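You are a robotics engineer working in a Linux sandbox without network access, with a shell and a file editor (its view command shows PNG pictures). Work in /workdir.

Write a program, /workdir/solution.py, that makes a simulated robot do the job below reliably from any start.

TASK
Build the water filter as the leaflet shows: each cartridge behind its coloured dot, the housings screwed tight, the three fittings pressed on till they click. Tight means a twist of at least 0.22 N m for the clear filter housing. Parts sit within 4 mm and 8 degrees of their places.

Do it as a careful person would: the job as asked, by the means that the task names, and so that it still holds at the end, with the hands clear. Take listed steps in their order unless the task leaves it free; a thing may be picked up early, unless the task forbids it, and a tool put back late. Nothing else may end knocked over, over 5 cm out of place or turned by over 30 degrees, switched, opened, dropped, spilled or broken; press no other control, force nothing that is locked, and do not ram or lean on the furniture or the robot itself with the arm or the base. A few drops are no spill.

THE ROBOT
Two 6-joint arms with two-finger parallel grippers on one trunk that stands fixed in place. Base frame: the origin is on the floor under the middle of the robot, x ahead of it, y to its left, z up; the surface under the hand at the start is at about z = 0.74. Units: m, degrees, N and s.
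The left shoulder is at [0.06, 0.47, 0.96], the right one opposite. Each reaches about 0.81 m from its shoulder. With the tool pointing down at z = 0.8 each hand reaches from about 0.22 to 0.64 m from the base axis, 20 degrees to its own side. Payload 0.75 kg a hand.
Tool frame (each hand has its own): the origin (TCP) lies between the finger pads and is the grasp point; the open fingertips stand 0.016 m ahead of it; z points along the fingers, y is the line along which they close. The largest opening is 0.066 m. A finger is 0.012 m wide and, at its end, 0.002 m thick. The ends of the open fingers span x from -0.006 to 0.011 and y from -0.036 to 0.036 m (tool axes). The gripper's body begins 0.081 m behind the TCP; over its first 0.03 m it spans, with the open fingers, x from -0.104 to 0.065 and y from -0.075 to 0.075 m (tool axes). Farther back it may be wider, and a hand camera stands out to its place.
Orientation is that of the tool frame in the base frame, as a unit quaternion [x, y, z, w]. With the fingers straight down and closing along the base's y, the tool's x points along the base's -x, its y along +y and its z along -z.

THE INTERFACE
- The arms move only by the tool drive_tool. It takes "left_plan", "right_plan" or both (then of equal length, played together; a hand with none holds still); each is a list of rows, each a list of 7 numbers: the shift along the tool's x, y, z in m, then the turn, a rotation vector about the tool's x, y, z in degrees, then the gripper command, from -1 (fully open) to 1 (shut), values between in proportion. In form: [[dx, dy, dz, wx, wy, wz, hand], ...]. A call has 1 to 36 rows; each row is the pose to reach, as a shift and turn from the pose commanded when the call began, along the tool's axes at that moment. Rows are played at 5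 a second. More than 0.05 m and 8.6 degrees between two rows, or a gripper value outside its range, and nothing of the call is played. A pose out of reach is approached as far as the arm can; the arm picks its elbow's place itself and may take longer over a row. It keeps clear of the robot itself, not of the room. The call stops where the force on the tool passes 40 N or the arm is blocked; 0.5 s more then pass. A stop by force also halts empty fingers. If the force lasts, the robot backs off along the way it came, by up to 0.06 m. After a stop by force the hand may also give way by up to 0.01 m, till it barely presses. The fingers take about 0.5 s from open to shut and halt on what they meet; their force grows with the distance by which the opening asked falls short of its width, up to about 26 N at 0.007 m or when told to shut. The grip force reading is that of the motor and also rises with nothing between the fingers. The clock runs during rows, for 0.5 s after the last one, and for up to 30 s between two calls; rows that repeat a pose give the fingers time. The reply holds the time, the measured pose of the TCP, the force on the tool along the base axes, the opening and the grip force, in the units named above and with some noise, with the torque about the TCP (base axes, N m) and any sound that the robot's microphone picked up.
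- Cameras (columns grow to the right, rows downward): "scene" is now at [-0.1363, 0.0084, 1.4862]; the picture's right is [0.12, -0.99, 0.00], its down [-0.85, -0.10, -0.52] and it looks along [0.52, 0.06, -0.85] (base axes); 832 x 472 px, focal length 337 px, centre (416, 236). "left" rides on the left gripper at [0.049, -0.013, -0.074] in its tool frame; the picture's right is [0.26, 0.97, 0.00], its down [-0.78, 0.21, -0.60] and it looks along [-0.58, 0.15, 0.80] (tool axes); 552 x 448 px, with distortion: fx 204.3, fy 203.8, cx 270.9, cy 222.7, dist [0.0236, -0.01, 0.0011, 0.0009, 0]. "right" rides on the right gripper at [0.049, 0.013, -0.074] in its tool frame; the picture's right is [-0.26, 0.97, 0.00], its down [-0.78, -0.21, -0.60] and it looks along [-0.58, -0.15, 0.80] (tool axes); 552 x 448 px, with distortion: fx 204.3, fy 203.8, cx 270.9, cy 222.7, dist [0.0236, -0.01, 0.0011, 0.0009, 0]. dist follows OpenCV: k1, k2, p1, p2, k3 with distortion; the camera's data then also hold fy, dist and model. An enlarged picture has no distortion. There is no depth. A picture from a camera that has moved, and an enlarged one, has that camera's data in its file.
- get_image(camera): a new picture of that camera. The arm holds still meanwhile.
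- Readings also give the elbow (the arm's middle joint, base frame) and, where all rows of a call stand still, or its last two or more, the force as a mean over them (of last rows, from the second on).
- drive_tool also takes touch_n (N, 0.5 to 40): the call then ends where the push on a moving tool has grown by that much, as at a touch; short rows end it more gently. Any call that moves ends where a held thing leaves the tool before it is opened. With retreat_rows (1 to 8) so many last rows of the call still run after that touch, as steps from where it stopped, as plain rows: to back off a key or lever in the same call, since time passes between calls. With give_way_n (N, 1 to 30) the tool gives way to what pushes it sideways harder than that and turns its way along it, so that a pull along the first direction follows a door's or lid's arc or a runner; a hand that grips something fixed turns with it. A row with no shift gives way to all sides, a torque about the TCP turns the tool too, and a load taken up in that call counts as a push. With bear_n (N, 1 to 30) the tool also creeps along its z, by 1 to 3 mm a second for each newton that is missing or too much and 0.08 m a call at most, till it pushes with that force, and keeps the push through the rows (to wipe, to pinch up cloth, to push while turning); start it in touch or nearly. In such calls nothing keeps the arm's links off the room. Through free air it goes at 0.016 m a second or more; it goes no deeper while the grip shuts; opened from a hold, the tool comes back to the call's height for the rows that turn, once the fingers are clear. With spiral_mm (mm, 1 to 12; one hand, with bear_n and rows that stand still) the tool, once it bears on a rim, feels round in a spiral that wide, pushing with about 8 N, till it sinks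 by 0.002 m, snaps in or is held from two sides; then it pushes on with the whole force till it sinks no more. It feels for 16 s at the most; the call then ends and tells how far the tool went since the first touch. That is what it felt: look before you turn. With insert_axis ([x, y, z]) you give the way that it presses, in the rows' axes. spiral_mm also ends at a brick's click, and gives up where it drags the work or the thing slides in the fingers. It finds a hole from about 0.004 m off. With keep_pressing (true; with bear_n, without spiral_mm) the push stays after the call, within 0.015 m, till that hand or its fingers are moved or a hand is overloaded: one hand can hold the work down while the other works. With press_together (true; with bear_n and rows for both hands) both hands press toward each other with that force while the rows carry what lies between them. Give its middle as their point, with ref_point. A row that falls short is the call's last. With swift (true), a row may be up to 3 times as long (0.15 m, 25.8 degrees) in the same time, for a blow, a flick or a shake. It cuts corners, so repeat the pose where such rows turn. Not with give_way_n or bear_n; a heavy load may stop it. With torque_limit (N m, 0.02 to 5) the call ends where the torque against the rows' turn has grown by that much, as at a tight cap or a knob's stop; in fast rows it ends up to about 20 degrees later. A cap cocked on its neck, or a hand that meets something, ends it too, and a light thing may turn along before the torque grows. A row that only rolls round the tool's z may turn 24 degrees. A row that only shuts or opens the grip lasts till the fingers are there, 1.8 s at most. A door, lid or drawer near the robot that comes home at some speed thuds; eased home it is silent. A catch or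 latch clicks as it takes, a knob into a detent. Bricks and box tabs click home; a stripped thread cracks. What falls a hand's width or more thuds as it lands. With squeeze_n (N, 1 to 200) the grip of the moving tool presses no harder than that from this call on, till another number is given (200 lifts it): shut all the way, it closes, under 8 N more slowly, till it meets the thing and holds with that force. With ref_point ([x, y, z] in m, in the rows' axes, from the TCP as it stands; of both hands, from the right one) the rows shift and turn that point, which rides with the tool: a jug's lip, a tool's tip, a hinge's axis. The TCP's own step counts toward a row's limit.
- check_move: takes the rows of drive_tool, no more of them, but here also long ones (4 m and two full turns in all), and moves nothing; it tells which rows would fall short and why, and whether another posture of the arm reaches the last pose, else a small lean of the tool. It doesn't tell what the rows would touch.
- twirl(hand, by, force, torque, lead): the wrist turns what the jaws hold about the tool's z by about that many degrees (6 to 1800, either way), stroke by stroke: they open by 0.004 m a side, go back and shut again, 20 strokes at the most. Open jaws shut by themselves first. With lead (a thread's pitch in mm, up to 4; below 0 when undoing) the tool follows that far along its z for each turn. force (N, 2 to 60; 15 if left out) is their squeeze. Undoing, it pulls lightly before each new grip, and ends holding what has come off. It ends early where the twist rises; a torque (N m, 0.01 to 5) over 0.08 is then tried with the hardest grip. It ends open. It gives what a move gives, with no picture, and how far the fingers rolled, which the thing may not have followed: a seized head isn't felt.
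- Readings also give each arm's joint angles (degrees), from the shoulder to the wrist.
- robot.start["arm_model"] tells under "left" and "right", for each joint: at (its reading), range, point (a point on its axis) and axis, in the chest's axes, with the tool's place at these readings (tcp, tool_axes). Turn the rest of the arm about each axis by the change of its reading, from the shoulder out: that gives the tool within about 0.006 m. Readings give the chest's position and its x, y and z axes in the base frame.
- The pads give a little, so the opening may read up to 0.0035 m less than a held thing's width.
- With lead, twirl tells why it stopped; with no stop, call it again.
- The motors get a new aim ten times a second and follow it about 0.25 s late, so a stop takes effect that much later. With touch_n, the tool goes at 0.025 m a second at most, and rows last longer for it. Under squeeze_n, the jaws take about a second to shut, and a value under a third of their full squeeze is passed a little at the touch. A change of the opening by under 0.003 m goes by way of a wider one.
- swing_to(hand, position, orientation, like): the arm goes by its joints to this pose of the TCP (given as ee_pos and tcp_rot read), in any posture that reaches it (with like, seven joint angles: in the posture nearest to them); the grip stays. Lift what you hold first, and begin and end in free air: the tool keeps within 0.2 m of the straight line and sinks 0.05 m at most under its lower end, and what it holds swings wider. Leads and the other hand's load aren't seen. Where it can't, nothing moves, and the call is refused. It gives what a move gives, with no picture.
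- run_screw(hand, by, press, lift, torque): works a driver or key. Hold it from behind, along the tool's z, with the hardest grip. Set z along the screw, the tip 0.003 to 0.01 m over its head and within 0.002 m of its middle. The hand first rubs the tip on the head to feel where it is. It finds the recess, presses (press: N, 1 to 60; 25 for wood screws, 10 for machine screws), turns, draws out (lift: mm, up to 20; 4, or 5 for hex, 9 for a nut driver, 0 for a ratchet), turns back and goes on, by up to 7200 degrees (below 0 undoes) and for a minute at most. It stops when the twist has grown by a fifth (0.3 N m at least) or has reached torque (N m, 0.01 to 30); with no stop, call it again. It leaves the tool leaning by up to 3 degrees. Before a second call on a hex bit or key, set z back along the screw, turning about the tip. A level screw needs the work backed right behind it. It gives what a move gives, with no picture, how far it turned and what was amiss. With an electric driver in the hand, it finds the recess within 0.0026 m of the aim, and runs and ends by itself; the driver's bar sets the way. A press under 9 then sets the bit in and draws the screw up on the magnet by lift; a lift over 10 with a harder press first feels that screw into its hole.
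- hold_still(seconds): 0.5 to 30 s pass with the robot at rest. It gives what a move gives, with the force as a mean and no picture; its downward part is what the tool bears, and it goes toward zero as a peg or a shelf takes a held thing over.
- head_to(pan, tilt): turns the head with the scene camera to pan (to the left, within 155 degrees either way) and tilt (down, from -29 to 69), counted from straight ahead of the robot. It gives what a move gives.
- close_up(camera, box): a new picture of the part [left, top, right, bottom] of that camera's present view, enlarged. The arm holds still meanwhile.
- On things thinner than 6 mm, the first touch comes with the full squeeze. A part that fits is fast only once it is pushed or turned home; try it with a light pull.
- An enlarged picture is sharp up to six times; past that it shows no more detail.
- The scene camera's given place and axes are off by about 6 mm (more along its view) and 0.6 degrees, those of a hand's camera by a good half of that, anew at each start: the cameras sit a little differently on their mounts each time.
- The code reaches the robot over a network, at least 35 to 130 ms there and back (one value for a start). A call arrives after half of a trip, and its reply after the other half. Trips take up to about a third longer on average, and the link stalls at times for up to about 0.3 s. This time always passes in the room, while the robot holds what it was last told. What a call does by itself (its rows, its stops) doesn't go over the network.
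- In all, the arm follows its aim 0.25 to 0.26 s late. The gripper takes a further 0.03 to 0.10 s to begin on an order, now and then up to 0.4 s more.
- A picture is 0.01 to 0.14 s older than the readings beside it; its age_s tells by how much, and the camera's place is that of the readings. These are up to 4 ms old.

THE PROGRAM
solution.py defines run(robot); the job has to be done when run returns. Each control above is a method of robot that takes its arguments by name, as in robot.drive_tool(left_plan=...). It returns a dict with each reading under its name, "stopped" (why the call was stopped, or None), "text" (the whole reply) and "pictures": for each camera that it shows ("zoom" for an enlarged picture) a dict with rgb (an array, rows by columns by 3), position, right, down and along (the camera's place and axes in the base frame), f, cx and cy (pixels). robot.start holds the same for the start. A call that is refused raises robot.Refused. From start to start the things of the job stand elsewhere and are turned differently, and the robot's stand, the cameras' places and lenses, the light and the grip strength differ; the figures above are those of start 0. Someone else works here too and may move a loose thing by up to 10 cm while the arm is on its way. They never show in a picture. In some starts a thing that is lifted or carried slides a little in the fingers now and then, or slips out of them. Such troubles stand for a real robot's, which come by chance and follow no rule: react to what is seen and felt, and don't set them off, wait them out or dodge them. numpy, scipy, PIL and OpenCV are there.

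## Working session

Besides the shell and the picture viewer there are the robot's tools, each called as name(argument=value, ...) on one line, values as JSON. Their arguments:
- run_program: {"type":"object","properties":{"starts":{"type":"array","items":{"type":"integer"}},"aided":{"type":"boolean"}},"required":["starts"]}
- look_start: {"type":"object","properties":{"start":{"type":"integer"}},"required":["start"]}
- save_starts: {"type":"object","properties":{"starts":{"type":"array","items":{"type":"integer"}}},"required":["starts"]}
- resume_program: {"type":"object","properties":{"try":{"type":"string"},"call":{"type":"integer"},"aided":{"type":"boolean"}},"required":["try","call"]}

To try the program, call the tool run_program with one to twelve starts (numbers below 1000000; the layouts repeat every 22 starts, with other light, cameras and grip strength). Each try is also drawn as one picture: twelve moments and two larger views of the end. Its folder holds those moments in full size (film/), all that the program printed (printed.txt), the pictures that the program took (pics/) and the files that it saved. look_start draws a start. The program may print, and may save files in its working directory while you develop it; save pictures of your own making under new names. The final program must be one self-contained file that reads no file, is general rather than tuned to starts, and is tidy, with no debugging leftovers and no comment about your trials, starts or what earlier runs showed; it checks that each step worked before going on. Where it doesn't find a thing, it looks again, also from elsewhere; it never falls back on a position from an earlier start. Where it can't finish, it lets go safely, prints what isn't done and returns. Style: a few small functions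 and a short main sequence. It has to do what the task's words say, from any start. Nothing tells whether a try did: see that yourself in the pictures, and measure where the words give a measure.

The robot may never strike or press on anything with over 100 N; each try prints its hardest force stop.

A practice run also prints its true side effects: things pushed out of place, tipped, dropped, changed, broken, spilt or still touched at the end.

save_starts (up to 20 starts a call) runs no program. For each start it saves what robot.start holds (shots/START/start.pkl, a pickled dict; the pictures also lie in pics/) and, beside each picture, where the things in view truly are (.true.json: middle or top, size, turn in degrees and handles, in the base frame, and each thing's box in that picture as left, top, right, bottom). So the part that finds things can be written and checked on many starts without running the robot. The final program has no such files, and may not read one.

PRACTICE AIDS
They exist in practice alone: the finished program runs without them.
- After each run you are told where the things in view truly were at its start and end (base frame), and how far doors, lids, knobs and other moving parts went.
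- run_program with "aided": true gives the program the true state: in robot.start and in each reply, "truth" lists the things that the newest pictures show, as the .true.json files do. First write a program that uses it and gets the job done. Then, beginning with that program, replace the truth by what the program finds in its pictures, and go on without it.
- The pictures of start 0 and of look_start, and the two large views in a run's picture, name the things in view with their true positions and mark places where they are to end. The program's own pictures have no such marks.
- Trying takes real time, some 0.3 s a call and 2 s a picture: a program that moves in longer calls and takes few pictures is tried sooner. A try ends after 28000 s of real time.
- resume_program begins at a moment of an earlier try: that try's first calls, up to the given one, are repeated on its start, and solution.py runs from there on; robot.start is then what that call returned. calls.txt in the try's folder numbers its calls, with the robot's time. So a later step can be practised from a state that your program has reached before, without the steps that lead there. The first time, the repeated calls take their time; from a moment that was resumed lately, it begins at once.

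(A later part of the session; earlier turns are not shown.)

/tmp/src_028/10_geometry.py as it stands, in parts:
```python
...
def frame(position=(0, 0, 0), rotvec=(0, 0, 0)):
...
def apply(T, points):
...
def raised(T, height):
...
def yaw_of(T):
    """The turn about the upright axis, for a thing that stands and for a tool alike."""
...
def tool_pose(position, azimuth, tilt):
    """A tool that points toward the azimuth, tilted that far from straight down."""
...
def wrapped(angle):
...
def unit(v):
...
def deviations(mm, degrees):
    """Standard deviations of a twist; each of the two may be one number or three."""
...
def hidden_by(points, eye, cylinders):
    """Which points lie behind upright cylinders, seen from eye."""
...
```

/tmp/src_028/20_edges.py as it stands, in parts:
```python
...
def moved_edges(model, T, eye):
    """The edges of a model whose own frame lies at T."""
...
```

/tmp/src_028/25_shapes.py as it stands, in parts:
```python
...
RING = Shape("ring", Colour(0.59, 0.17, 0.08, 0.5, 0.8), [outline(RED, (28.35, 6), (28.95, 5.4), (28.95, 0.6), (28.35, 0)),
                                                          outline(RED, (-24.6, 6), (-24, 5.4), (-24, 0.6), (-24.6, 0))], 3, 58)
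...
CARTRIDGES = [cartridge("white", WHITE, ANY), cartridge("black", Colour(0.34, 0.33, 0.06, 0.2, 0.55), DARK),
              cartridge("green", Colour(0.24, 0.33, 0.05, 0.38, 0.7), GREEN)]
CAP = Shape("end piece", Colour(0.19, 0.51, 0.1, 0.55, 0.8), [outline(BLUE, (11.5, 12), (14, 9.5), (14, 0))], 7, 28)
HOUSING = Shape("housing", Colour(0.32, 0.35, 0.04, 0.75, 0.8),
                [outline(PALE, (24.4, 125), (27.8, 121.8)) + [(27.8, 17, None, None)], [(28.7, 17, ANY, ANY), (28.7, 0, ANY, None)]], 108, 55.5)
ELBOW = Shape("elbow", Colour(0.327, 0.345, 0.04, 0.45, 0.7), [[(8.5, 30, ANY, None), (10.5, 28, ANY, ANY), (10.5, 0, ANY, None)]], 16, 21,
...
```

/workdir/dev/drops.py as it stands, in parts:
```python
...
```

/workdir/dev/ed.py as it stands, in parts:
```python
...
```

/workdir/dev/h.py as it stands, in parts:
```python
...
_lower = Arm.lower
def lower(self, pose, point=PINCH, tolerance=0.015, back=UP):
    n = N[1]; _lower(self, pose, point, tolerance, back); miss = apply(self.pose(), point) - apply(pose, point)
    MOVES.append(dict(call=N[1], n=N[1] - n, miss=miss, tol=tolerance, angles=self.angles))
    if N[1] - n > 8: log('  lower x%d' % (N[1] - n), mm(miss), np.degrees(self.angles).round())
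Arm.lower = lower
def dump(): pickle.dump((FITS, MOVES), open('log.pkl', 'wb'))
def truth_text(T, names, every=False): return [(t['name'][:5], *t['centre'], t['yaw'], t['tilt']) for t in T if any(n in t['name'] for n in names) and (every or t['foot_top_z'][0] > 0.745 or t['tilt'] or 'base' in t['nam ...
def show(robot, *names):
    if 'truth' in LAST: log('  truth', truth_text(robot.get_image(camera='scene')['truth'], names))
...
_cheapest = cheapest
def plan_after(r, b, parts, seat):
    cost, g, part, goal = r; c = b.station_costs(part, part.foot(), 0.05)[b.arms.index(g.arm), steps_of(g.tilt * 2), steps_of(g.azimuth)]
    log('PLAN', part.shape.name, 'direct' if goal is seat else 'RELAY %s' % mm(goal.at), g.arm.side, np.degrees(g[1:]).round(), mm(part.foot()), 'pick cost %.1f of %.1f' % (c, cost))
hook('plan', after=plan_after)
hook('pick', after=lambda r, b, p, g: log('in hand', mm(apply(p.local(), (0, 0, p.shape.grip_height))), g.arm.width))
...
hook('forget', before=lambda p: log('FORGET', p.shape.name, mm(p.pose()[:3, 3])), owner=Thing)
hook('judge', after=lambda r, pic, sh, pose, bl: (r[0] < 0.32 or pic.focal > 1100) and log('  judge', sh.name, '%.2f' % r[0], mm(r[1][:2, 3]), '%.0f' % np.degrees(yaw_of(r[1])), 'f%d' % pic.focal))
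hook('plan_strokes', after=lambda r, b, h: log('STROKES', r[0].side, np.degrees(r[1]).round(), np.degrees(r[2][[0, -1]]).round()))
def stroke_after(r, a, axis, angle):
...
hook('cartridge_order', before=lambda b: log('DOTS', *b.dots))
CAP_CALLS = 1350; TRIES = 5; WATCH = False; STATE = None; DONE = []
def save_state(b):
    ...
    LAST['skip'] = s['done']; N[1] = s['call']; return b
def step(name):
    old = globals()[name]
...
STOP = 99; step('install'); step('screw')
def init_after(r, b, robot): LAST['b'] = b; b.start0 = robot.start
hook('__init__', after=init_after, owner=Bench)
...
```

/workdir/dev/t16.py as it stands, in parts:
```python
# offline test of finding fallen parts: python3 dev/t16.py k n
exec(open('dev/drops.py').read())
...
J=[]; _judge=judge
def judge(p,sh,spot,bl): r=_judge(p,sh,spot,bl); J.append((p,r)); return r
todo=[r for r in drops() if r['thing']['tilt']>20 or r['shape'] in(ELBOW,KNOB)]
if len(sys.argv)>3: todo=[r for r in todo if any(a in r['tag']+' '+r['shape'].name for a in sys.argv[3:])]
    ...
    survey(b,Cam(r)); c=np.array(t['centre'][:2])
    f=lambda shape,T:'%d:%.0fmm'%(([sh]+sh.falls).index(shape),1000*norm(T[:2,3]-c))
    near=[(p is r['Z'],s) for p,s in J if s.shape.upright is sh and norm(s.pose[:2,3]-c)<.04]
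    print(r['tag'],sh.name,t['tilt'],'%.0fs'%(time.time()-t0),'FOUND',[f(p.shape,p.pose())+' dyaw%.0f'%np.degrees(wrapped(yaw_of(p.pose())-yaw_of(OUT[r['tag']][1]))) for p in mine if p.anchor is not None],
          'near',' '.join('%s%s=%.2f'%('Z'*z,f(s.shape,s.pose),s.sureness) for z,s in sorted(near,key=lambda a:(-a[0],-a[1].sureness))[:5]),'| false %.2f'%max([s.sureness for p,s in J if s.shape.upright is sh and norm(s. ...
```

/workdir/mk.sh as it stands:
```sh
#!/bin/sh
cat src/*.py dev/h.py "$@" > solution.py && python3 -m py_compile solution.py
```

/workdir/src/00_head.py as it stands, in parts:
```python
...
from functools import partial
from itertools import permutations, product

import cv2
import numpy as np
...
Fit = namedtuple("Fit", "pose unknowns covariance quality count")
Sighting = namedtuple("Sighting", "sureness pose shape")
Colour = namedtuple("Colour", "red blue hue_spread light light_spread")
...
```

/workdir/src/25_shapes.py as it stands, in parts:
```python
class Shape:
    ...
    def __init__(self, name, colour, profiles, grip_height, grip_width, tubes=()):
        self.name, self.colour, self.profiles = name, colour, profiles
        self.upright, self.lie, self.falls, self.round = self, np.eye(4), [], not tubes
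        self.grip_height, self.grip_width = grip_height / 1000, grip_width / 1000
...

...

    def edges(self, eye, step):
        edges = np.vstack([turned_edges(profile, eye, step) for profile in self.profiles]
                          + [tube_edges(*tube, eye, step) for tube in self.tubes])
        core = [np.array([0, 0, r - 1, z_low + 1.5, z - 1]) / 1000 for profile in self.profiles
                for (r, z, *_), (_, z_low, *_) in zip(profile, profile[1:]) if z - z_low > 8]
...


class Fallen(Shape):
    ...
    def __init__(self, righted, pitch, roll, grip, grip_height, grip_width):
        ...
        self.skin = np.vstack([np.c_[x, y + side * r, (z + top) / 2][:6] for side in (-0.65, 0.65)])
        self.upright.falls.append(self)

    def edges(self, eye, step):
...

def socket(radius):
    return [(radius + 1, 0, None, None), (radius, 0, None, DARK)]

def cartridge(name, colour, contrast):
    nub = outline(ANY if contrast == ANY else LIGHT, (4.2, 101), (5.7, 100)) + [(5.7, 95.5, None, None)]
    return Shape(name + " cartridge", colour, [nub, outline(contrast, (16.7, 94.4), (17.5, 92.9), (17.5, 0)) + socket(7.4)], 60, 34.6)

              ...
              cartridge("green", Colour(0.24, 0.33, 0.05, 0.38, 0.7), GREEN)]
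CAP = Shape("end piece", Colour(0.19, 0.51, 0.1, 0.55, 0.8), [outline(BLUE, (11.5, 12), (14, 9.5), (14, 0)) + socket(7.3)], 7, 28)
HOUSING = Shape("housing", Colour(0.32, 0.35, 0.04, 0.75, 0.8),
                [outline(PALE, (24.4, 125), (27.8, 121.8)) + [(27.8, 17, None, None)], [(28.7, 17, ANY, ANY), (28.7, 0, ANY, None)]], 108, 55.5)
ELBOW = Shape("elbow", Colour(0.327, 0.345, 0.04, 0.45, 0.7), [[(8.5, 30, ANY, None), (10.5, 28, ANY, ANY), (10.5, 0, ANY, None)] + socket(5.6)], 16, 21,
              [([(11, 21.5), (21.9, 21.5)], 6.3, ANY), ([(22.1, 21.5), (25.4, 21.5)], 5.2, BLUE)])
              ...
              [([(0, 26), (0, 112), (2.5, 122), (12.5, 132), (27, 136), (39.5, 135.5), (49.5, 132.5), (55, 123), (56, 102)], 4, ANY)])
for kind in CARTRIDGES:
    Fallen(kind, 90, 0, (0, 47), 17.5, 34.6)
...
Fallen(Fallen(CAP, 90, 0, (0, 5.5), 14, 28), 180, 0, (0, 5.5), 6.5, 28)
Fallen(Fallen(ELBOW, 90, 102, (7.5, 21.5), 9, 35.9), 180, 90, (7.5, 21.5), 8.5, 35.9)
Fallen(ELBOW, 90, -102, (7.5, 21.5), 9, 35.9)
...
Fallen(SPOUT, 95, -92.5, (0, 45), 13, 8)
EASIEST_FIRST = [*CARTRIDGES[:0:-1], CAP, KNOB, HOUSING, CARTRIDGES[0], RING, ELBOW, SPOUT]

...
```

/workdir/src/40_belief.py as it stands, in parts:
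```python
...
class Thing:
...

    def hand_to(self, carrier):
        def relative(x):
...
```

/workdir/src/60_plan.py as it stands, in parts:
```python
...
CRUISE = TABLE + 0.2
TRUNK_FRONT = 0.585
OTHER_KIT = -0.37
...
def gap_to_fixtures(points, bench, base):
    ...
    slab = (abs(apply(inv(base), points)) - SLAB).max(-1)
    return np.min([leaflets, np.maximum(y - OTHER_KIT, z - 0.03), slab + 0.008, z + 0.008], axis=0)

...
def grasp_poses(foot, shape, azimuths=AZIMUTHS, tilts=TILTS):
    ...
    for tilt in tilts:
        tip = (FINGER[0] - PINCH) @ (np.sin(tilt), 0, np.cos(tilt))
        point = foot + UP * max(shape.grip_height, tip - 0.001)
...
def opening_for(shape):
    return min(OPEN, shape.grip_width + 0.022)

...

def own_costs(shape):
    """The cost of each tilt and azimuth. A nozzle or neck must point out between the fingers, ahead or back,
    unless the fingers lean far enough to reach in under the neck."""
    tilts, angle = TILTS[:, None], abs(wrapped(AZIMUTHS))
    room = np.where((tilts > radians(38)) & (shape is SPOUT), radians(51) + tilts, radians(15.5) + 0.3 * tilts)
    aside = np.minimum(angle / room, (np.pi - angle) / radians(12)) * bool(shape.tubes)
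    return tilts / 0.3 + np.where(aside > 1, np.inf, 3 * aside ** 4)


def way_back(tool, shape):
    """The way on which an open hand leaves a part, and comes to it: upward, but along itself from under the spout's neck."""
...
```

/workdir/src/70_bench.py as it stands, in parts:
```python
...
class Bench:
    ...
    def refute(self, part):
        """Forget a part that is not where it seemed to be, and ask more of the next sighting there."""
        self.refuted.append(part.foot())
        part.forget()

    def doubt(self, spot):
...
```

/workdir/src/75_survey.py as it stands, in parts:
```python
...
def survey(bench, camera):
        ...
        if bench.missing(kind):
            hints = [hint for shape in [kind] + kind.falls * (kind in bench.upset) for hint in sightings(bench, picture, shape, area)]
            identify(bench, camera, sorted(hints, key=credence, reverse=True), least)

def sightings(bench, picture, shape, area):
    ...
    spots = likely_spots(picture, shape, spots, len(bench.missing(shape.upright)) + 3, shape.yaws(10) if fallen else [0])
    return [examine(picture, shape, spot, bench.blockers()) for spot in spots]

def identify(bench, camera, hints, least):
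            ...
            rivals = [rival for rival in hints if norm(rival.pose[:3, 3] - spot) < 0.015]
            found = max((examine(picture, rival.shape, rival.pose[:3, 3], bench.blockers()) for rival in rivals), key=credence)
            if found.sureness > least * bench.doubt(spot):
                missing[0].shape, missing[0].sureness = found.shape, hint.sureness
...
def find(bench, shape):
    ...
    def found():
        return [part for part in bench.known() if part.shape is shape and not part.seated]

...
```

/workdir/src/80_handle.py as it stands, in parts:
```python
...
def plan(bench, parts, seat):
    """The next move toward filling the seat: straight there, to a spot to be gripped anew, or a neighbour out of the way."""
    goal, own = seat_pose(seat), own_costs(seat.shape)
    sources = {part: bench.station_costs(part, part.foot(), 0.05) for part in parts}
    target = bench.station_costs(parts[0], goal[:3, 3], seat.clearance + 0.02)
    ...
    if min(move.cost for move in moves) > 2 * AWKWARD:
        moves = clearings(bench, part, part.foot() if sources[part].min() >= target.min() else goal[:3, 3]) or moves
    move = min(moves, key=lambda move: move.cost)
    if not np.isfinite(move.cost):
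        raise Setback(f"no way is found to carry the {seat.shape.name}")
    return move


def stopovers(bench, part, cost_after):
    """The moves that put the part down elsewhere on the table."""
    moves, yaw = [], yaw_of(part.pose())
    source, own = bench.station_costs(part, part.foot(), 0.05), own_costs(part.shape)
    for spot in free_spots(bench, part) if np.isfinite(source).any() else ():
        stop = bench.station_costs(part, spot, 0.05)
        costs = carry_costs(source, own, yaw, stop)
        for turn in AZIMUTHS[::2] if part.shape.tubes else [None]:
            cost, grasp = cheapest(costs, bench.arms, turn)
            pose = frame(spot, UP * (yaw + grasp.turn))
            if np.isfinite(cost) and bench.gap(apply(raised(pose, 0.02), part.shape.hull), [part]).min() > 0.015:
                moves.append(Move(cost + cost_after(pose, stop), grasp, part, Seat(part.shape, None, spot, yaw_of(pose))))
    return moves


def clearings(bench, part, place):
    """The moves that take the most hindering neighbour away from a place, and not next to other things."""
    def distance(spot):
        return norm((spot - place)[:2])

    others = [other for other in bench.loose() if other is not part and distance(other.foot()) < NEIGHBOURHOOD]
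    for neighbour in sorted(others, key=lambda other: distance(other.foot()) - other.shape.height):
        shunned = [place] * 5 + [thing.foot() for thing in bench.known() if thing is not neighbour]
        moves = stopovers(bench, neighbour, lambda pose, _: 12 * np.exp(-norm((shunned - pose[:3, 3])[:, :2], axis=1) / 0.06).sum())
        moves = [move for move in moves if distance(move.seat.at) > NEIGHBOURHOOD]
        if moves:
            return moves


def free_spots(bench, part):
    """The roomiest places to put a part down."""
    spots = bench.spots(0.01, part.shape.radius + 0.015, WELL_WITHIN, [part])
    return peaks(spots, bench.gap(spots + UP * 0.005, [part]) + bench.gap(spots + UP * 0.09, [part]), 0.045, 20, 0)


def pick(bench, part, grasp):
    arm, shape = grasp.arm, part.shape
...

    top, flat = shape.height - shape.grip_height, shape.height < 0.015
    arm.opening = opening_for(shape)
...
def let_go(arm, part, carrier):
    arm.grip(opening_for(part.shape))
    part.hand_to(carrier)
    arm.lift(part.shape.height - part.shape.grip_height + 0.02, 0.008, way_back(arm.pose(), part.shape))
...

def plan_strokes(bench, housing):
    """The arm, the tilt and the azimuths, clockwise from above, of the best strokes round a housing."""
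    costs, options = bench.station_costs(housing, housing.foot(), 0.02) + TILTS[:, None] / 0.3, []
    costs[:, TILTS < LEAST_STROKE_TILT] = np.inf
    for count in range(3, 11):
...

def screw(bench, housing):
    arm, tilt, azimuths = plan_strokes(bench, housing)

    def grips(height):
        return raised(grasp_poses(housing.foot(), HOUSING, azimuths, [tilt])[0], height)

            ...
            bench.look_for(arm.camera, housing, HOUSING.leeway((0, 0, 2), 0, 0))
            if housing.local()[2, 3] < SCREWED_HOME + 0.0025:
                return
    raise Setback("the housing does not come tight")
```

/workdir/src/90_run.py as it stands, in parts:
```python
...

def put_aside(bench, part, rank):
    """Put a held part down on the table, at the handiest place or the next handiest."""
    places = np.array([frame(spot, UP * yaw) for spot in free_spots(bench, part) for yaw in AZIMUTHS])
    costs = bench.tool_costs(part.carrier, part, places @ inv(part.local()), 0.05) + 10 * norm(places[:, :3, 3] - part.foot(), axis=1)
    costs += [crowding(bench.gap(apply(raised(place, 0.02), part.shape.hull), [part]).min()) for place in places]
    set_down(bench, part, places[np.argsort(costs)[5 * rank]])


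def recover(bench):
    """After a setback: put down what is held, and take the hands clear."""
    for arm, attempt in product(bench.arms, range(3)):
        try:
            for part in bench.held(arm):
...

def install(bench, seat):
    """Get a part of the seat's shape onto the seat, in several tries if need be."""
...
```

```bash
cd /workdir; cat > /tmp/e.py <<'E'
exec(open('dev/ed.py').read())
between('25','def socket','def cartridge','')
sub('25',' + socket(7.3)',''); sub('25',' + socket(5.6)',''); sub('25',' + socket(7.4)','')
sub('25','''        core = [np.array([0, 0, r - 1, z_low + 1.5, z - 1]) / 1000 for''','''        core = [np.array([0, 0, r - 1, z_low, z - 1]) / 1000 for''')
sub('25','''Fallen(Fallen(ELBOW''','''Fallen(Fallen(KNOB, 90, 0, (0, 9), 12.6, 25), 180, 0, (0, 9), 11, 25)
Fallen(Fallen(ELBOW''')
sub('00','"sureness pose shape"','"sureness pose shape credence"')
between('35','def judge','','''def right_way_round(picture, shape, pose):
    """From -1 to 1: whether the part's nearer end shows a dark socket if it is the foot, and none if it is the top."""
    body, (_, _, radius, _, top) = pose @ shape.lie, shape.upright.solids[0]
    from_top = unit(apply(inv(body), picture.pose[:3, 3]) - UP * top / 2)[2]
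    middle, face = [picture.colour_at(apply(body, CIRCLE * r + UP * top * (from_top > 0))).sum() + TOE for r in (0.002, 0.72 * radius)]
    return np.tanh(5 * (0.25 - np.log(face / middle))) * np.tanh(3 * from_top)


def judge(picture, shape, pose, blockers):
    """How sure it is that the shape rests about there, its best pose, and how it ranks among the ways that the part may rest."""
    spread = np.diag(deviations(np.array([2, 2, 1]), np.array([0.7, 0.7, 4])))
    found = refine(picture, visible_edges(picture, shape, blockers), pose, spread, np.zeros(6), (4, 3, 2.5))
    skin = apply(found.pose, shape.skin)
    seen = ~hidden_by(skin, picture.pose[:3, 3], blockers)
    sureness = found.quality * np.sqrt(picture.likeness(skin[None], shape.colour)[0] @ seen / max(seen.sum(), 0.6 * len(skin)))
    credence = sureness * (1 + 0.25 * right_way_round(picture, shape, found.pose) + 0.1 * (shape is shape.upright))
    return Sighting(sureness, frame((*found.pose[:2, 3], TABLE), UP * yaw_of(found.pose)), shape, credence)


def examine(picture, shape, spot, blockers):
    """Sightings of the shape near a spot: the best if it stands, one for each way that it may point if it has fallen."""
    sectors = np.array_split(shape.yaws(5), 1 if shape.round or shape is shape.upright else 8)
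    return [judge(picture, shape, aligned(picture, shape, spot, yaws), blockers) for yaws in sectors]
''')
sub('00','Fit = ','CIRCLE = np.array([(np.cos(angle), np.sin(angle), 0) for angle in np.arange(12) * np.pi / 6])\nFit = ')
sub('75','return [examine(picture, shape, spot, bench.blockers()) for spot in spots]','return [max(examine(picture, shape, spot, bench.blockers()), key=attrgetter("sureness")) for spot in spots]')
sub('75','sorted(hints, key=credence, reverse=True)','sorted(hints, key=attrgetter("sureness"), reverse=True)')
sub('75','''            found = max((examine(picture, rival.shape, rival.pose[:3, 3], bench.blockers()) for rival in rivals), key=credence)
''','''            found = max([one for rival in rivals for one in examine(picture, rival.shape, rival.pose[:3, 3], bench.blockers())],
                        key=attrgetter("credence"))
''')
sub('00','from itertools import permutations, product\n','from itertools import permutations, product\nfrom operator import attrgetter\n')
sub('dev/t16.py',"'%s%s=%.2f'%('Z'*z,f(s.shape,s.pose),s.sureness) for z,s in sorted(near,key=lambda a:(-a[0],-a[1].sureness))[:5]","'%s%s=%.2f/%.2f'%('Z'*z,f(s.shape,s.pose),s.credence,s.sureness) for z,s in sorted(near,key=lambda a:(-a[0],-a[1].credence))[:4]")
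sub('dev/t16.py',"in(ELBOW,KNOB)]","in(ELBOW,KNOB) or r['tag'][-2:]==' 0']")
E
python3 /tmp/e.py; export OMP_NUM_THREADS=1; (timeout 560 python3 dev/t16.py 0 2 end elbow cart knob hous > /tmp/o0 2>&1 &  timeout 560 python3 dev/t16.py 1 2 end elbow cart knob hous > /tmp/o1 2>&1; wait); sort -k3,3 -s /tmp/o0 /tmp/o1 | cut -c1-190
```

```text
51 7 black cartridge 90 7s FOUND ['1:3mm dyaw0'] near Z1:3mm=0.43/0.37 Z1:3mm=0.26/0.32 Z1:3mm=0.07/0.07 Z1:3mm=0.06/0.08 | false 0.24
44 2 elbow 90 31s FOUND ['3:7mm dyaw0'] near Z3:7mm=0.47/0.40 Z3:7mm=0.43/0.37 Z0:6mm=0.32/0.24 Z3:1mm=0.22/0.19 | false 0.27
45 1 elbow 180 35s FOUND ['2:8mm dyaw8'] near Z2:8mm=0.42/0.34 Z2:8mm=0.37/0.29 Z2:7mm=0.34/0.27 Z0:13mm=0.23/0.26 | false 0.27
48 2 elbow 0 33s FOUND ['0:3mm dyaw4'] near Z0:3mm=0.53/0.41 Z2:4mm=0.30/0.39 Z2:5mm=0.29/0.37 Z2:6mm=0.26/0.33 | false 0.28
55 2 elbow 0 31s FOUND ['0:9mm dyaw-22'] near Z0:9mm=0.51/0.39 Z2:4mm=0.23/0.29 Z2:2mm=0.22/0.28 Z3:4mm=0.19/0.17 | false 0.29
56 2 elbow 90 36s FOUND ['3:12mm dyaw-1'] near Z3:12mm=0.45/0.45 Z0:15mm=0.22/0.17 Z2:9mm=0.15/0.20 Z3:13mm=0.14/0.15 | false 0.41
51 2 elbow 90 33s FOUND ['3:5mm dyaw1'] near Z3:5mm=0.53/0.43 Z1:4mm=0.32/0.26 Z0:7mm=0.22/0.17 Z3:9mm=0.21/0.19 | false 0.18
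62 2 elbow 90 28s FOUND ['3:10mm dyaw84'] near Z3:10mm=0.41/0.33 Z0:6mm=0.38/0.28 Z0:14mm=0.24/0.18 Z1:5mm=0.24/0.21 | false 0.26
44 0 end piece 0 5s FOUND ['0:2mm dyaw-0'] near Z0:2mm=0.83/0.63 Z0:6mm=0.49/0.37 Z2:1mm=0.45/0.57 Z1:3mm=0.31/0.25 | false 0.00
48 0 end piece 0 5s FOUND ['0:5mm dyaw-0'] near Z0:5mm=0.73/0.56 Z0:4mm=0.73/0.56 Z0:4mm=0.72/0.55 Z2:3mm=0.39/0.50 | false 0.02
55 0 end piece 0 6s FOUND ['0:7mm dyaw-0'] near Z0:7mm=0.66/0.51 Z2:8mm=0.39/0.50 Z1:10mm=0.39/0.32 Z1:10mm=0.39/0.32 | false 0.00
56 0 end piece 0 5s FOUND ['0:6mm dyaw0'] near Z0:6mm=0.72/0.55 Z0:8mm=0.41/0.32 Z2:7mm=0.38/0.48 Z1:12mm=0.37/0.30 | false 0.06
45 0 end piece 0 4s FOUND ['0:4mm dyaw-0'] near Z0:4mm=0.82/0.62 Z0:4mm=0.81/0.62 Z0:3mm=0.45/0.34 Z2:5mm=0.43/0.55 | false 0.00
46 0 end piece 0 4s FOUND ['0:3mm dyaw-0'] near Z0:3mm=0.66/0.50 Z0:3mm=0.66/0.50 Z0:3mm=0.65/0.49 Z1:11mm=0.57/0.46 | false 0.07
51 0 end piece 0 3s FOUND ['0:1mm dyaw-0'] near Z0:1mm=0.75/0.57 Z0:1mm=0.75/0.57 Z0:4mm=0.47/0.37 Z2:3mm=0.43/0.54 | false 0.00
56 3 end piece 85 5s FOUND ['1:6mm dyaw-180'] near Z1:6mm=0.34/0.29 Z1:6mm=0.24/0.30 Z0:9mm=0.21/0.16 Z1:8mm=0.21/0.17 | false 0.16
56 6 end piece 180 5s FOUND ['2:6mm dyaw0', '1:168mm dyaw-11'] near Z2:6mm=0.76/0.61 Z0:6mm=0.39/0.46 Z0:6mm=0.39/0.46 Z0:6mm=0.39/0.46 | false 0.53
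62 0 end piece 0 4s FOUND ['0:7mm dyaw-0'] near Z0:7mm=0.65/0.50 Z2:5mm=0.36/0.45 Z1:6mm=0.27/0.21 Z1:5mm=0.23/0.18 | false 0.04
45 8 green cartridge 90 5s FOUND ['1:3mm dyaw-0'] near Z1:3mm=0.51/0.42 Z1:3mm=0.30/0.38 Z1:13mm=0.23/0.21 Z1:6mm=0.19/0.20 | false 0.00
62 9 green cartridge 90 7s FOUND ['1:6mm dyaw-0'] near Z1:6mm=0.75/0.61 Z1:6mm=0.75/0.61 Z1:7mm=0.46/0.61 Z1:7mm=0.46/0.60 | false 0.02
56 9 green cartridge 90 5s FOUND ['1:8mm dyaw0'] near Z1:8mm=0.68/0.55 Z1:11mm=0.40/0.33 Z1:8mm=0.40/0.52 Z1:8mm=0.39/0.51 | false 0.08
44 8 housing 90 11s FOUND ['1:2mm dyaw-0'] near Z1:2mm=0.64/0.53 Z1:4mm=0.22/0.28 Z1:4mm=0.11/0.09 Z1:2mm=0.07/0.07 | false 0.06
46 7 housing 90 8s FOUND ['1:4mm dyaw-0'] near Z1:4mm=0.58/0.47 Z1:3mm=0.27/0.35 Z1:2mm=0.14/0.12 Z1:4mm=0.08/0.08 | false 0.12
48 8 housing 90 11s FOUND ['1:3mm dyaw-0'] near Z1:3mm=0.54/0.44 Z1:4mm=0.18/0.23 Z1:6mm=0.11/0.09 Z1:2mm=0.07/0.06 | false 0.06
51 8 housing 90 13s FOUND ['1:3mm dyaw-0'] near Z1:3mm=0.39/0.51 Z1:6mm=0.38/0.31 Z1:7mm=0.35/0.28 Z1:11mm=0.31/0.25 | false 0.11
56 8 housing 90 10s FOUND ['1:6mm dyaw-179'] near Z1:6mm=0.48/0.41 Z1:5mm=0.18/0.22 Z1:9mm=0.10/0.08 Z1:7mm=0.09/0.08 | false 0.09
56 10 housing 90 9s FOUND ['1:150mm dyaw-3', '1:5mm dyaw-0'] near Z1:5mm=0.35/0.30 Z1:5mm=0.18/0.22 Z1:9mm=0.09/0.08 Z1:6mm=0.07/0.06 | false 0.55
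46 9 housing 90 25s FOUND ['1:3mm dyaw-2', '1:167mm dyaw-46'] near Z1:3mm=0.36/0.32 Z1:3mm=0.27/0.25 Z1:3mm=0.16/0.18 Z1:2mm=0.15/0.17 | false 0.55
51 10 housing 90 16s FOUND ['1:3mm dyaw-0', '1:185mm dyaw-149'] near Z1:3mm=0.38/0.50 Z1:6mm=0.38/0.31 Z1:7mm=0.35/0.28 Z1:11mm=0.31/0.25 | false 0.54
62 8 housing 90 10s FOUND ['1:5mm dyaw0'] near Z1:5mm=0.43/0.53 Z1:5mm=0.42/0.53 Z1:3mm=0.34/0.30 Z1:3mm=0.33/0.30 | false 0.10
62 10 housing 90 14s FOUND ['1:187mm dyaw160', '1:5mm dyaw0'] near Z1:5mm=0.36/0.46 Z1:3mm=0.29/0.24 Z1:15mm=0.25/0.23 Z1:19mm=0.22/0.22 | false 0.52
46 1 knob 180 6s FOUND ['2:4mm dyaw-0'] near Z2:4mm=0.51/0.41 Z1:4mm=0.49/0.42 Z1:4mm=0.39/0.41 Z1:4mm=0.38/0.35 | false 0.08
51 1 knob 0 10s FOUND ['0:3mm dyaw-0'] near Z0:3mm=0.67/0.56 Z1:6mm=0.57/0.47 Z1:6mm=0.37/0.31 Z1:4mm=0.35/0.33 | false 0.16
62 1 knob 0 9s FOUND ['0:4mm dyaw0'] near Z0:4mm=0.65/0.49 Z0:4mm=0.64/0.48 Z1:3mm=0.50/0.42 Z1:3mm=0.34/0.44 | false 0.09
44 1 knob 0 7s FOUND ['1:2mm dyaw169'] near Z1:2mm=0.34/0.28 Z1:2mm=0.34/0.28 Z1:2mm=0.21/0.19 Z1:1mm=0.20/0.25 | false 0.11
48 1 knob 0 10s FOUND ['0:4mm dyaw-10'] near Z0:4mm=0.40/0.30 Z1:2mm=0.36/0.29 Z1:2mm=0.32/0.27 Z0:13mm=0.27/0.21 | false 0.08
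55 1 knob 0 10s FOUND ['0:4mm dyaw-0'] near Z0:4mm=0.59/0.45 Z0:5mm=0.50/0.38 Z0:4mm=0.35/0.27 Z1:7mm=0.34/0.28 | false 0.10
56 1 knob 0 7s FOUND ['0:7mm dyaw-0'] near Z0:7mm=0.44/0.33 Z1:7mm=0.43/0.37 Z0:7mm=0.42/0.32 Z1:7mm=0.28/0.35 | false 0.11
51 5 white cartridge 86 7s FOUND ['1:24mm dyaw-0'] near Z1:24mm=0.38/0.31 Z1:25mm=0.25/0.32 Z1:26mm=0.15/0.12 Z1:27mm=0.09/0.12 | false 0.32
56 5 white cartridge 90 11s FOUND ['1:9mm dyaw-0'] near Z1:9mm=0.74/0.62 Z1:9mm=0.53/0.63 Z1:7mm=0.52/0.45 Z1:16mm=0.51/0.45 | false 0.25
62 5 white cartridge 90 8s FOUND ['1:4mm dyaw-180'] near Z1:4mm=0.64/0.58 Z1:4mm=0.52/0.57 Z1:8mm=0.29/0.27 Z1:8mm=0.27/0.30 | false 0.25
44 5 white cartridge 90 10s FOUND ['1:4mm dyaw0'] near Z1:4mm=0.81/0.65 Z1:4mm=0.69/0.67 Z1:10mm=0.46/0.45 Z1:10mm=0.45/0.38 | false 0.31
45 4 white cartridge 90 8s FOUND ['1:6mm dyaw-0'] near Z1:6mm=0.83/0.69 Z1:6mm=0.72/0.67 Z1:7mm=0.50/0.46 Z1:11mm=0.43/0.45 | false 0.35
46 4 white cartridge 90 9s FOUND ['1:7mm dyaw0'] near Z1:7mm=0.59/0.53 Z1:7mm=0.50/0.49 Z1:7mm=0.49/0.49 Z1:7mm=0.44/0.39 | false 0.23
48 5 white cartridge 86 10s FOUND ['1:10mm dyaw-0'] near Z1:10mm=0.52/0.43 Z1:10mm=0.37/0.46 Z1:21mm=0.29/0.27 Z1:21mm=0.22/0.28 | false 0.34
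55 5 white cartridge 90 9s FOUND ['1:4mm dyaw0'] near Z1:4mm=0.60/0.49 Z1:4mm=0.36/0.47 Z1:17mm=0.35/0.29 Z1:17mm=0.34/0.31 | false 0.17
```

```bash
cd /workdir; cat > /tmp/e.py <<'E'
exec(open('dev/ed.py').read())
sub('25','self.upright, self.lie, self.falls, self.round = self, np.eye(4), [], not tubes','self.upright, self.lie, self.round = self, np.eye(4), not tubes')
sub('25','''        self.upright.falls.append(self)
''','')
between('25','for kind in CARTRIDGES:','EASIEST_FIRST =','''CAP_ON_EDGE, KNOB_ON_EDGE = Fallen(CAP, 90, 0, (0, 5.5), 14, 28), Fallen(KNOB, 90, 0, (0, 9), 12.6, 25)
ELBOWS_ON_SIDE = [Fallen(ELBOW, 90, roll, (7.5, 21.5), 9, 35.9) for roll in (102, -102)]
FALLEN = [*(Fallen(kind, 90, 0, (0, 47), 17.5, 34.6) for kind in CARTRIDGES), Fallen(HOUSING, 90, 0, (0, 62), 28.3, 55.5),
          CAP_ON_EDGE, Fallen(CAP_ON_EDGE, 180, 0, (0, 5.5), 6.5, 28), Fallen(KNOB_ON_EDGE, 180, 0, (0, 9), 11, 25),
          *ELBOWS_ON_SIDE, Fallen(ELBOWS_ON_SIDE[0], 180, 90, (7.5, 21.5), 8.5, 35.9),
          *(Fallen(SPOUT, 95, roll, (0, 45), 13, 8) for roll in (92.5, -92.5))]
''')
sub('35','* np.tanh(3 * from_top)','* np.tanh(3 * from_top) * (shape.upright is not HOUSING)')
sub('75','''            hints = [hint for shape in [kind] + kind.falls * (kind in bench.upset) for hint in sightings(bench, picture, shape, area)]
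''','''            shapes = [kind] + [shape for shape in FALLEN if shape.upright is kind and kind in bench.upset]
            hints = [hint for shape in shapes for hint in sightings(bench, picture, shape, area)]
''')
sub('75','if part.shape is shape and not part.seated]','if part.shape.upright is shape and not part.seated]')
sub('70','''        self.refuted.append(part.foot())
''','''        self.refuted.append(part.foot())
        self.upset.add(part.shape.upright)
''')
sub('60','np.maximum(y - OTHER_KIT, z - 0.03)','np.maximum(y - OTHER_KIT, z - 0.015)')
sub('60','tip = (FINGER[0] - PINCH) @ (np.sin(tilt), 0, np.cos(tilt))','tip = max((FINGER[:2] - PINCH) @ (np.sin(tilt), 0, np.cos(tilt)))')
between('60','def own_costs','def way_back','''def own_costs(shape):
    """The cost of each tilt and azimuth. A nozzle or neck must point out between the fingers, ahead or back,
    unless the fingers lean far enough to reach in under the neck; a fallen part is gripped square across."""
    tilts, angle = TILTS[:, None], abs(wrapped(AZIMUTHS))
    room = np.where((tilts > radians(38)) & (shape is SPOUT), radians(51) + tilts, radians(15.5) + 0.3 * tilts)
    aside = np.minimum(angle / room, (np.pi - angle) / radians(12)) * (not shape.round)
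    return tilts / 0.3 + np.where(aside > (1 if shape is shape.upright else 0.1), np.inf, 3 * aside ** 4)


''')
sub('80','''    goal, own = seat_pose(seat), own_costs(seat.shape)
''','''    goal, own = seat_pose(seat), own_costs(seat.shape)
''')
sub('80','''        moves = clearings(bench, part, part.foot() if sources[part].min() >= target.min() else goal[:3, 3]) or moves
    move = min(moves, key=lambda move: move.cost)
    if not np.isfinite(move.cost):
        raise Setback(f"no way is found to carry the {seat.shape.name}")
    return move
''','''        moves = clearings(bench, part, part.foot() if sources[part].min() >= target.min() else goal[:3, 3]) or moves
    return best_move(moves, part)


def plan_righting(bench, part):
    """The next move toward standing a fallen part up: a quarter turn, a handier lie, or a neighbour out of the way."""
    def next_leg(pose, stop):
        return stop[:, abs(TILTS - np.pi / 4) < 0.1, steps_of(yaw_of(pose))].min() + 8

    moves = quarter_turns(bench, part)
    if min(move.cost for move in moves) > AWKWARD:
        moves += stopovers(bench, part, next_leg)
    if min(move.cost for move in moves) > 2 * AWKWARD:
        moves = clearings(bench, part, part.foot()) or moves
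    return best_move(moves, part)


def best_move(moves, part):
    move = min(moves, key=attrgetter("cost"))
    if not np.isfinite(move.cost):
        raise Setback(f"no way is found to carry the {part.shape.name}")
    return move


def quarter_turns(bench, part):
    """The moves that grip a fallen part leaning toward its foot, and put it down leaning the other way."""
    shape, moves, spots = part.shape, [], free_spots(bench, part)
    for arm, tilt, spin in product(bench.arms, radians([35, 45, 55, -35, -45, -55]), shape.yaws(30) if shape.round else [0]):
        grasp = Grasp(arm, tilt, AZIMUTHS[steps_of(yaw_of(part.pose()))] + spin + np.pi * (tilt < 0), spin)
        tool = pick_pose(part, grasp)
        cost, seat = bench.tool_costs(arm, part, tool[None], 0.05)[0] + ((abs(tilt) - np.pi / 4) / radians(12)) ** 2, None
        if np.isfinite(cost):
            hold = inv(tool) @ part.pose() @ frame(rotvec=UP * spin) @ shape.lie @ inv(shape.righted.lie)
            after, place = places_to_put(bench, part, shape.righted, arm, hold, spots)[0]
            cost, seat = cost + after, Seat(shape.righted, None, place[:3, 3], yaw_of(place))
        moves.append(Move(cost, grasp, part, seat))
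    return moves


def places_to_put(bench, part, shape, arm, hold, spots):
    """The costs and poses, handiest first, at which a part that is held like this may be put down."""
    places = np.array([frame(spot, UP * yaw) for spot in spots for yaw in AZIMUTHS])
    costs = bench.tool_costs(arm, part, places @ inv(hold), 0.05) + 10 * norm(places[:, :3, 3] - part.foot(), axis=1)
    costs += crowding(bench.gap(carried(raised(places, 0.02), shape.hull), [part]).min(1))
    return [(costs[k], places[k]) for k in np.argsort(costs)]
''')
sub('80','for turn in AZIMUTHS[::2] if part.shape.tubes else [None]:','for turn in [None] if part.shape.round else AZIMUTHS[::2]:')
between('80','def pick(','    top, flat','''def pick_pose(part, grasp):
    azimuth = yaw_of(part.pose()) + grasp.azimuth - AZIMUTHS[steps_of(part.anchor_yaw)]
    return grasp_poses(part.foot(), part.shape, [azimuth], [grasp.tilt])[0, 0]


def pick(bench, part, grasp):
    arm, shape = grasp.arm, part.shape
    aside = grasp.azimuth - AZIMUTHS[steps_of(yaw_of(part.pose()))]
    back = way_back(tool_pose(0, grasp.azimuth, grasp.tilt), shape)

    def above(height):
        return grasp_poses(part.foot() + back * height, shape, [yaw_of(part.pose()) + aside], [grasp.tilt])[0, 0]

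''')
between('80','def pick_pose(','def pick(','')
sub('80','''        grasp = Grasp(arm, tilt, AZIMUTHS[steps_of(yaw_of(part.pose()))] + spin + np.pi * (tilt < 0), spin)
        tool = pick_pose(part, grasp)
''','''        aside = spin + np.pi * (tilt < 0)
        tool = grasp_poses(part.foot(), shape, [yaw + aside], [tilt])[0, 0]
''')
sub('80','shape, moves, spots = part.shape, [], free_spots(bench, part)','shape, yaw, spots, moves = part.shape, yaw_of(part.pose()), free_spots(bench, part), []')
sub('80','moves.append(Move(cost, grasp, part, seat))','moves.append(Move(cost, Grasp(arm, tilt, AZIMUTHS[steps_of(yaw)] + aside, spin), part, seat))')
sub('80','''            hold = inv(tool) @ part.pose() @ frame(rotvec=UP * spin) @ shape.lie @ inv(shape.righted.lie)
''','''            hold = inv(tool) @ part.pose() @ shape.righting(spin)
''')
sub('25','''    def edges(self, eye, step):
        return moved_edges(partial''','''    def righting(self, spin):
        """The frame of the righted shape in its own; one that is round may be tipped over any side."""
        return frame(rotvec=UP * spin) @ self.lie @ inv(self.righted.lie)

    def edges(self, eye, step):
        return moved_edges(partial''')
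sub('40','''    def hand_to(self''','''    def regard_as_righted(self, spin):
        anchor, self.shape = self.local() @ self.shape.righting(spin), self.shape.righted
        self.put(anchor, self.shape.leeway((1, 1, 1), 2, 2), self.carrier)

    def hand_to(self''')
sub('80','''    arm.grip(opening_for(part.shape))
    part.hand_to(carrier)''','''    arm.grip(arm.width + FINGER_ROOM)
    part.hand_to(carrier)''')
sub('60','min(OPEN, shape.grip_width + 0.022)','min(OPEN, shape.grip_width + FINGER_ROOM)')
sub('60','TRUNK_FRONT =','FINGER_ROOM = 0.022\nTRUNK_FRONT =')
between('90','def put_aside','def recover','''def put_aside(bench, part, rank):
    """Put a held part down on the table, at the handiest place or the next handiest."""
    places = places_to_put(bench, part, part.shape, part.carrier, part.local(), free_spots(bench, part))
    set_down(bench, part, places[5 * rank][1])


''')
sub('90','''take the hands clear."""
''','''take the hands clear."""
    bench.upset |= {part.shape.upright for part in bench.known() if part.carrier in bench.arms or part.shape.height > 0.05}
''')
between('90','def install','def run','''def persist(bench, step, goal):
    """Repeat a step till it returns the part in its place, with a fresh start after each setback."""
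    for attempt in range(TRIES):
        try:
            part = step(bench, goal, attempt)
            if part:
                return part
        except Setback as trouble:
            print("setback:", trouble)
            recover(bench)
            bench.base.loosen(BASE_SHIFTS[1])
            if not read_base(bench, bench.head):
                find_base(bench)
    raise Setback(f"the {goal.shape.name} is not in place")


def install(bench, seat, attempt):
    """Make one move toward getting a part of the seat's shape onto the seat."""
    left = left_on(bench, seat) if attempt else []
    if left and left[0].seated:
        return left[0]
    parts = left or find(bench, seat.shape)
    standing = [part for part in parts if part.shape is seat.shape]
    _, grasp, part, goal = plan(bench, standing, seat) if standing else plan_righting(bench, parts[0])
    pick(bench, part, grasp)
    if goal is seat:
        mount(bench, part, grasp, seat)
        return part
    if goal.shape is not part.shape:
        part.regard_as_righted(grasp.turn)
    set_down(bench, part, seat_pose(goal))


def build(bench):
    base, bosses, fill = bench.base, [1, 0, 2], partial(persist, bench, install)
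    for k in bosses:
        fill(Seat(RING, base, (*BOSSES[k], 0.028), None, 0.015, 0.027))
    order = cartridge_order(bench)
    cartridges = [fill(Seat(order[k], base, (*BOSSES[k], 0.0435), None, 0.0115, 0.012)) for k in bosses]
    for cartridge in cartridges:
        fill(Seat(CAP, cartridge, (0, 0, 0.0943), None, 0.006, 0.006))
    for k in bosses:
        persist(bench, screw, fill(Seat(HOUSING, base, (*BOSSES[k], ON_THREAD), None, 0.0035, 0.111)))
    for shape, yaw in ((ELBOW, np.pi / 2), (KNOB, None), (SPOUT, -np.pi / 2)):
        fill(Seat(shape, base, (*STUBS[shape.name], 0.028), yaw, 0.012, 0.012))


''')
sub('80','''def screw(bench, housing):
    arm, tilt, azimuths = plan_strokes(bench, housing)
''','''def screw(bench, housing, attempt):
    arm, tilt, azimuths = plan_strokes(bench, housing, LEAST_STROKE_TILT + radians(10) * (attempt % 3))
''')
sub('80','def plan_strokes(bench, housing):','def plan_strokes(bench, housing, least_tilt):')
sub('80','TILTS < LEAST_STROKE_TILT]','TILTS < least_tilt]')
sub('80','''SCREWED_HOME + 0.0025:
                return
''','''SCREWED_HOME + 0.0025:
                return housing
''')
# dev hooks
sub('dev/h.py',"""    cost, g, part, goal = r; c = b.station_costs(part, part.foot(), 0.05)[b.arms.index(g.arm), steps_of(g.tilt * 2), steps_of(g.azimuth)]
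    log('PLAN', part.shape.name, 'direct' if goal is seat else 'RELAY %s' % mm(goal.at), g.arm.side, np.degrees(g[1:]).round(), mm(part.foot()), 'pick cost %.1f of %.1f' % (c, cost))
hook('plan', after=plan_after)""","""    cost, g, part, goal = r; c = b.tool_costs(g.arm, part, grasp_poses(part.foot(), part.shape, [g.azimuth], [g.tilt])[0], 0.05)[0]
    log('PLAN', part.shape.name, 'direct' if goal is seat else 'RELAY %s %s yaw %.0f' % ('RIGHT' * (goal.shape is not part.shape), mm(goal.at), np.degrees(goal.yaw)), g.arm.side, np.degrees(g[1:]).round(), mm(part.foot()), 'pick cost %.1f of %.1f' % (c, cost))
hook('plan', after=plan_after); hook('plan_righting', after=plan_after)""")
sub('dev/h.py','def plan_after(r, b, parts, seat):','def plan_after(r, b, parts, seat=None):')
sub('dev/h.py',"after=lambda r, b, h: log('STROKES'","after=lambda r, b, *h: log('STROKES'")
sub('dev/h.py',"""hook('judge', after=lambda r, pic, sh, pose, bl: (r[0] < 0.32 or pic.focal > 1100) and log('  judge', sh.name, '%.2f' % r[0], mm(r[1][:2, 3]), '%.0f' % np.degrees(yaw_of(r[1])), 'f%d' % pic.focal))""",
"""hook('judge', after=lambda r, pic, sh, pose, bl: (r[0] < 0.32 and sh is sh.upright or pic.focal > 1100 and r[0] > 0.22) and log('  judge', sh.name, '%.2f/%.2f' % (r[0], r[3]), mm(r[1][:2, 3]), '%.0f' % np.degrees(yaw_of(r[1])), 'f%d' % pic.focal))""")
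between('dev/h.py','def step(name):','def init_after','''_persist = persist
def persist(b, step, what):
    if len(DONE) < len(LAST.get('skip', [])): DONE.append(LAST['skip'][len(DONE)]); return DONE[-1] is not None and b.parts[DONE[-1]]
    if len(DONE) >= STOP: raise Setback('dev stop')
    save_state(b); LAST['turn'] = 0; log('STEP', len(DONE), 'install' if step is install else 'screw', what.shape.name, 'real %.0f s' % (time.time() - LAST['t0']))
    r = _persist(b, step, what)
    DONE.append(r and b.parts.index(r)); dump(); show(b.robot, what.shape.name, 'base'); return r
STOP = 99
''')
sub('dev/h.py','CAP_CALLS = 1350; TRIES = 5;','CAP_CALLS = 1400;')
sub('dev/h.py',"""def lower(self, pose, point=PINCH, tolerance=0.015, back=UP):
    n = N[1]; _lower(self, pose, point, tolerance, back); miss = apply(self.pose(), point) - apply(pose, point)
    MOVES.append(dict(call=N[1], n=N[1] - n, miss=miss, tol=tolerance, angles=self.angles))
    if N[1] - n > 8: log('  lower x%d' % (N[1] - n), mm(miss), np.degrees(self.angles).round())
""","""def lower(self, pose, point=PINCH, tolerance=0.015, back=UP):
    n = N[1]
    try: _lower(self, pose, point, tolerance, back)
    finally:
        miss = apply(self.pose(), point) - apply(pose, point)
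        MOVES.append(dict(call=N[1], n=N[1] - n, miss=miss, tol=tolerance, angles=self.angles))
        if N[1] - n > 8: log('  lower x%d' % (N[1] - n), mm(miss), np.degrees(self.angles).round(), 'lead', mm(self.lead.ravel()), 'F', self.force)
""")
sub('dev/t16.py','sh.falls','[v for v in FALLEN if v.upright is sh]')
E
python3 /tmp/e.py; cat dev/t15.py; sed -n 1,12p src/80_handle.py
```

```text
# least cost at each seat over base positions
exec(open('dev/lib.py').read())
class R: start=pickle.load(open('shots/0/start.pkl','rb'))
for x,y in ((.579,-.135),(.597,-.089),(.59,-.15),(.615,-.15),(.615,-.09),(.615,0),(.6,.09),(.44,-.15),(.44,0),(.44,.09)):
  if 1:
    b=Bench(R); b.base.put(frame((x,y,TABLE)),np.zeros(6)); b.origin=b.base.pose(); out=[]
    def do(shape,at,yaw,clear):
        p=b.missing(shape)[0]; goal=b.base.pose()@frame(at,UP*(yaw or 0))
        c=b.station_costs(p,goal[:3,3],clear+.02)+np.roll(own_costs(shape),steps_of(yaw or 0),1); a,t,z=np.unravel_index(c.argmin(),c.shape)
        out.append('%s%s%.0f'%('lr'[a],'%d,%d='%(t*5,z*10) if shape.tubes else '',min(c.min(),99))); p.put(frame(at,UP*(yaw or 0)),np.zeros(6),b.base); return p
    for k in (1,0,2): do(RING,(*BOSSES[k],.028),None,.027)
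    for k in (1,0,2): do(CARTRIDGES[k],(*BOSSES[k],.0435),None,.012)
    for k in (1,0,2): do(CAP,(*BOSSES[k],.138),None,.006)
    for k in (1,0,2):
        h=do(HOUSING,(*BOSSES[k],.0395),None,.111)
        try: a,t,z=plan_strokes(b,h); out.append('s%d'%((len(z)-1)*10))
        except Setback: out.append('sXX')
    for sh,yaw in ((ELBOW,np.pi/2),(KNOB,None),(SPOUT,-np.pi/2)): do(sh,(*STUBS[sh.name],.028),yaw,.012)
    print(x,y,*out)


# ---------------------------------------------------------------- handling parts

TIGHT, PITCH = 0.3, 0.002
ON_THREAD, SCREWED_HOME = 0.0395, 0.034
AWKWARD, NEIGHBOURHOOD = 14, 0.15
RING_STAGES = [(3, radians(2.5)), (3, radians(4)), (10, radians(6))]
SLIDES = [((1, 1, 1), 1.5, 1.5), ((1.5, 1.5, 9), 2, 2), ((8, 8, 10), 12, 12)]
MOST_SLIDE = radians(12)
LEAST_STROKE_TILT = radians(14)
```

```bash
cd /workdir; python3 - <<'E'
exec(open('dev/ed.py').read())
sub('80','LEAST_STROKE_TILT = radians(14)\n','LEAST_STROKE_TILT, STROKE_RISE = radians(14), 0.108 - HOUSING.grip_height\n')
sub('80','bench.station_costs(housing, housing.foot(), 0.02)','bench.station_costs(housing, housing.foot() + UP * STROKE_RISE, 0.02)')
sub('80','HOUSING, azimuths, [tilt])[0], height)','HOUSING, azimuths, [tilt])[0], STROKE_RISE + height)')
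sub('dev/t15.py','plan_strokes(b,h)','plan_strokes(b,h,LEAST_STROKE_TILT)')
sub('dev/t15.py','class R:','if len(sys.argv)>1: HOUSING.grip_height=float(sys.argv[1])/1000; STROKE_RISE=.108-HOUSING.grip_height\nclass R:')
E
export OMP_NUM_THREADS=1; python3 dev/t15.py 108 > /tmp/o0 & python3 dev/t15.py 92 > /tmp/o1; wait; cat /tmp/o0 /tmp/o1; python3 dev/slips.py 2>&1 | tail -40
```

```text
0.579 -0.135 r4 r5 r3 r2 r6 r1 r4 r5 r4 r3 s100 l6 s40 r2 s100 l50,280=8 r4 r40,330=4
0.597 -0.089 r5 l7 r3 r3 l5 r2 r5 r7 r4 r4 s70 l5 s50 r3 s80 l60,270=8 r4 r40,330=4
0.59 -0.15 r4 r5 r3 r2 r5 r1 r4 r5 r4 r3 s100 r8 sXX r2 s100 l55,280=10 r4 r40,330=4
0.615 -0.15 r4 r7 r3 r2 r6 r2 r5 r6 r4 r4 s80 r9 sXX r3 s80 l0,0=99 r4 r40,330=4
0.615 -0.09 r5 l99 r4 r3 l6 r2 r5 r7 r4 r5 s70 l6 s40 r3 s70 l50,280=9 r4 r40,330=4
0.615 0 l99 l5 r5 r5 l3 r3 r7 l5 r5 l9 s50 l4 s70 r4 s70 l55,270=7 r5 r45,340=5
0.6 0.09 l5 l4 r8 l3 l2 r5 l5 l4 l7 l4 s70 l3 s80 r5 s60 l55,270=7 l4 l40,320=4
0.44 -0.15 r2 r2 r2 r0 r1 r0 r2 r3 r2 r1 s100 r2 s100 r1 s100 l35,280=8 r4 r40,320=4
0.44 0 l3 l2 r2 l2 l1 r1 l4 l3 r3 r2 s100 l2 s100 r2 s100 l60,270=8 r4 r40,330=4
0.44 0.09 l2 l2 l3 l1 l0 r2 l3 l2 l4 l1 s100 l1 s100 l3 s100 l60,270=8 l4 l40,320=4
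0.579 -0.135 r4 r5 r3 r2 r6 r1 r4 r5 r4 r3 s100 l6 s40 r2 s100 l50,280=8 r4 r40,330=4
0.597 -0.089 r5 l7 r3 r3 l5 r2 r5 r7 r4 r5 s90 l5 s50 r3 s80 l60,270=8 r4 r40,330=4
0.59 -0.15 r4 r5 r3 r2 r5 r1 r4 r5 r4 r3 s100 r7 sXX r2 s100 l55,280=10 r4 r40,330=4
0.615 -0.15 r4 r7 r3 r2 r6 r2 r5 r6 r4 r4 s80 r10 sXX r3 s90 l0,0=99 r4 r40,330=4
0.615 -0.09 r5 l99 r4 r3 l6 r2 r5 r7 r4 r6 s70 l6 s40 r3 s80 l50,280=9 r4 r40,330=4
0.615 0 l99 l5 r5 r5 l3 r3 r7 l5 r5 l10 s50 l4 s70 r4 s70 l55,270=7 r5 r45,340=5
0.6 0.09 l5 l4 r8 l3 l2 r5 l5 l4 l7 l5 s90 l3 s80 r5 s60 l55,270=7 l4 l40,320=4
0.44 -0.15 r2 r2 r2 r0 r1 r0 r2 r3 r2 r1 s100 r2 s100 r1 s100 l35,280=8 r4 r40,320=4
0.44 0 l3 l2 r2 l2 l1 r1 l4 l3 r3 l2 s100 l1 s100 r1 s100 l60,270=8 r4 r40,330=4
0.44 0.09 l2 l2 l3 l1 l0 r2 l3 l2 l4 l1 s100 l1 s100 r2 s100 l60,270=8 l4 l40,320=4
```

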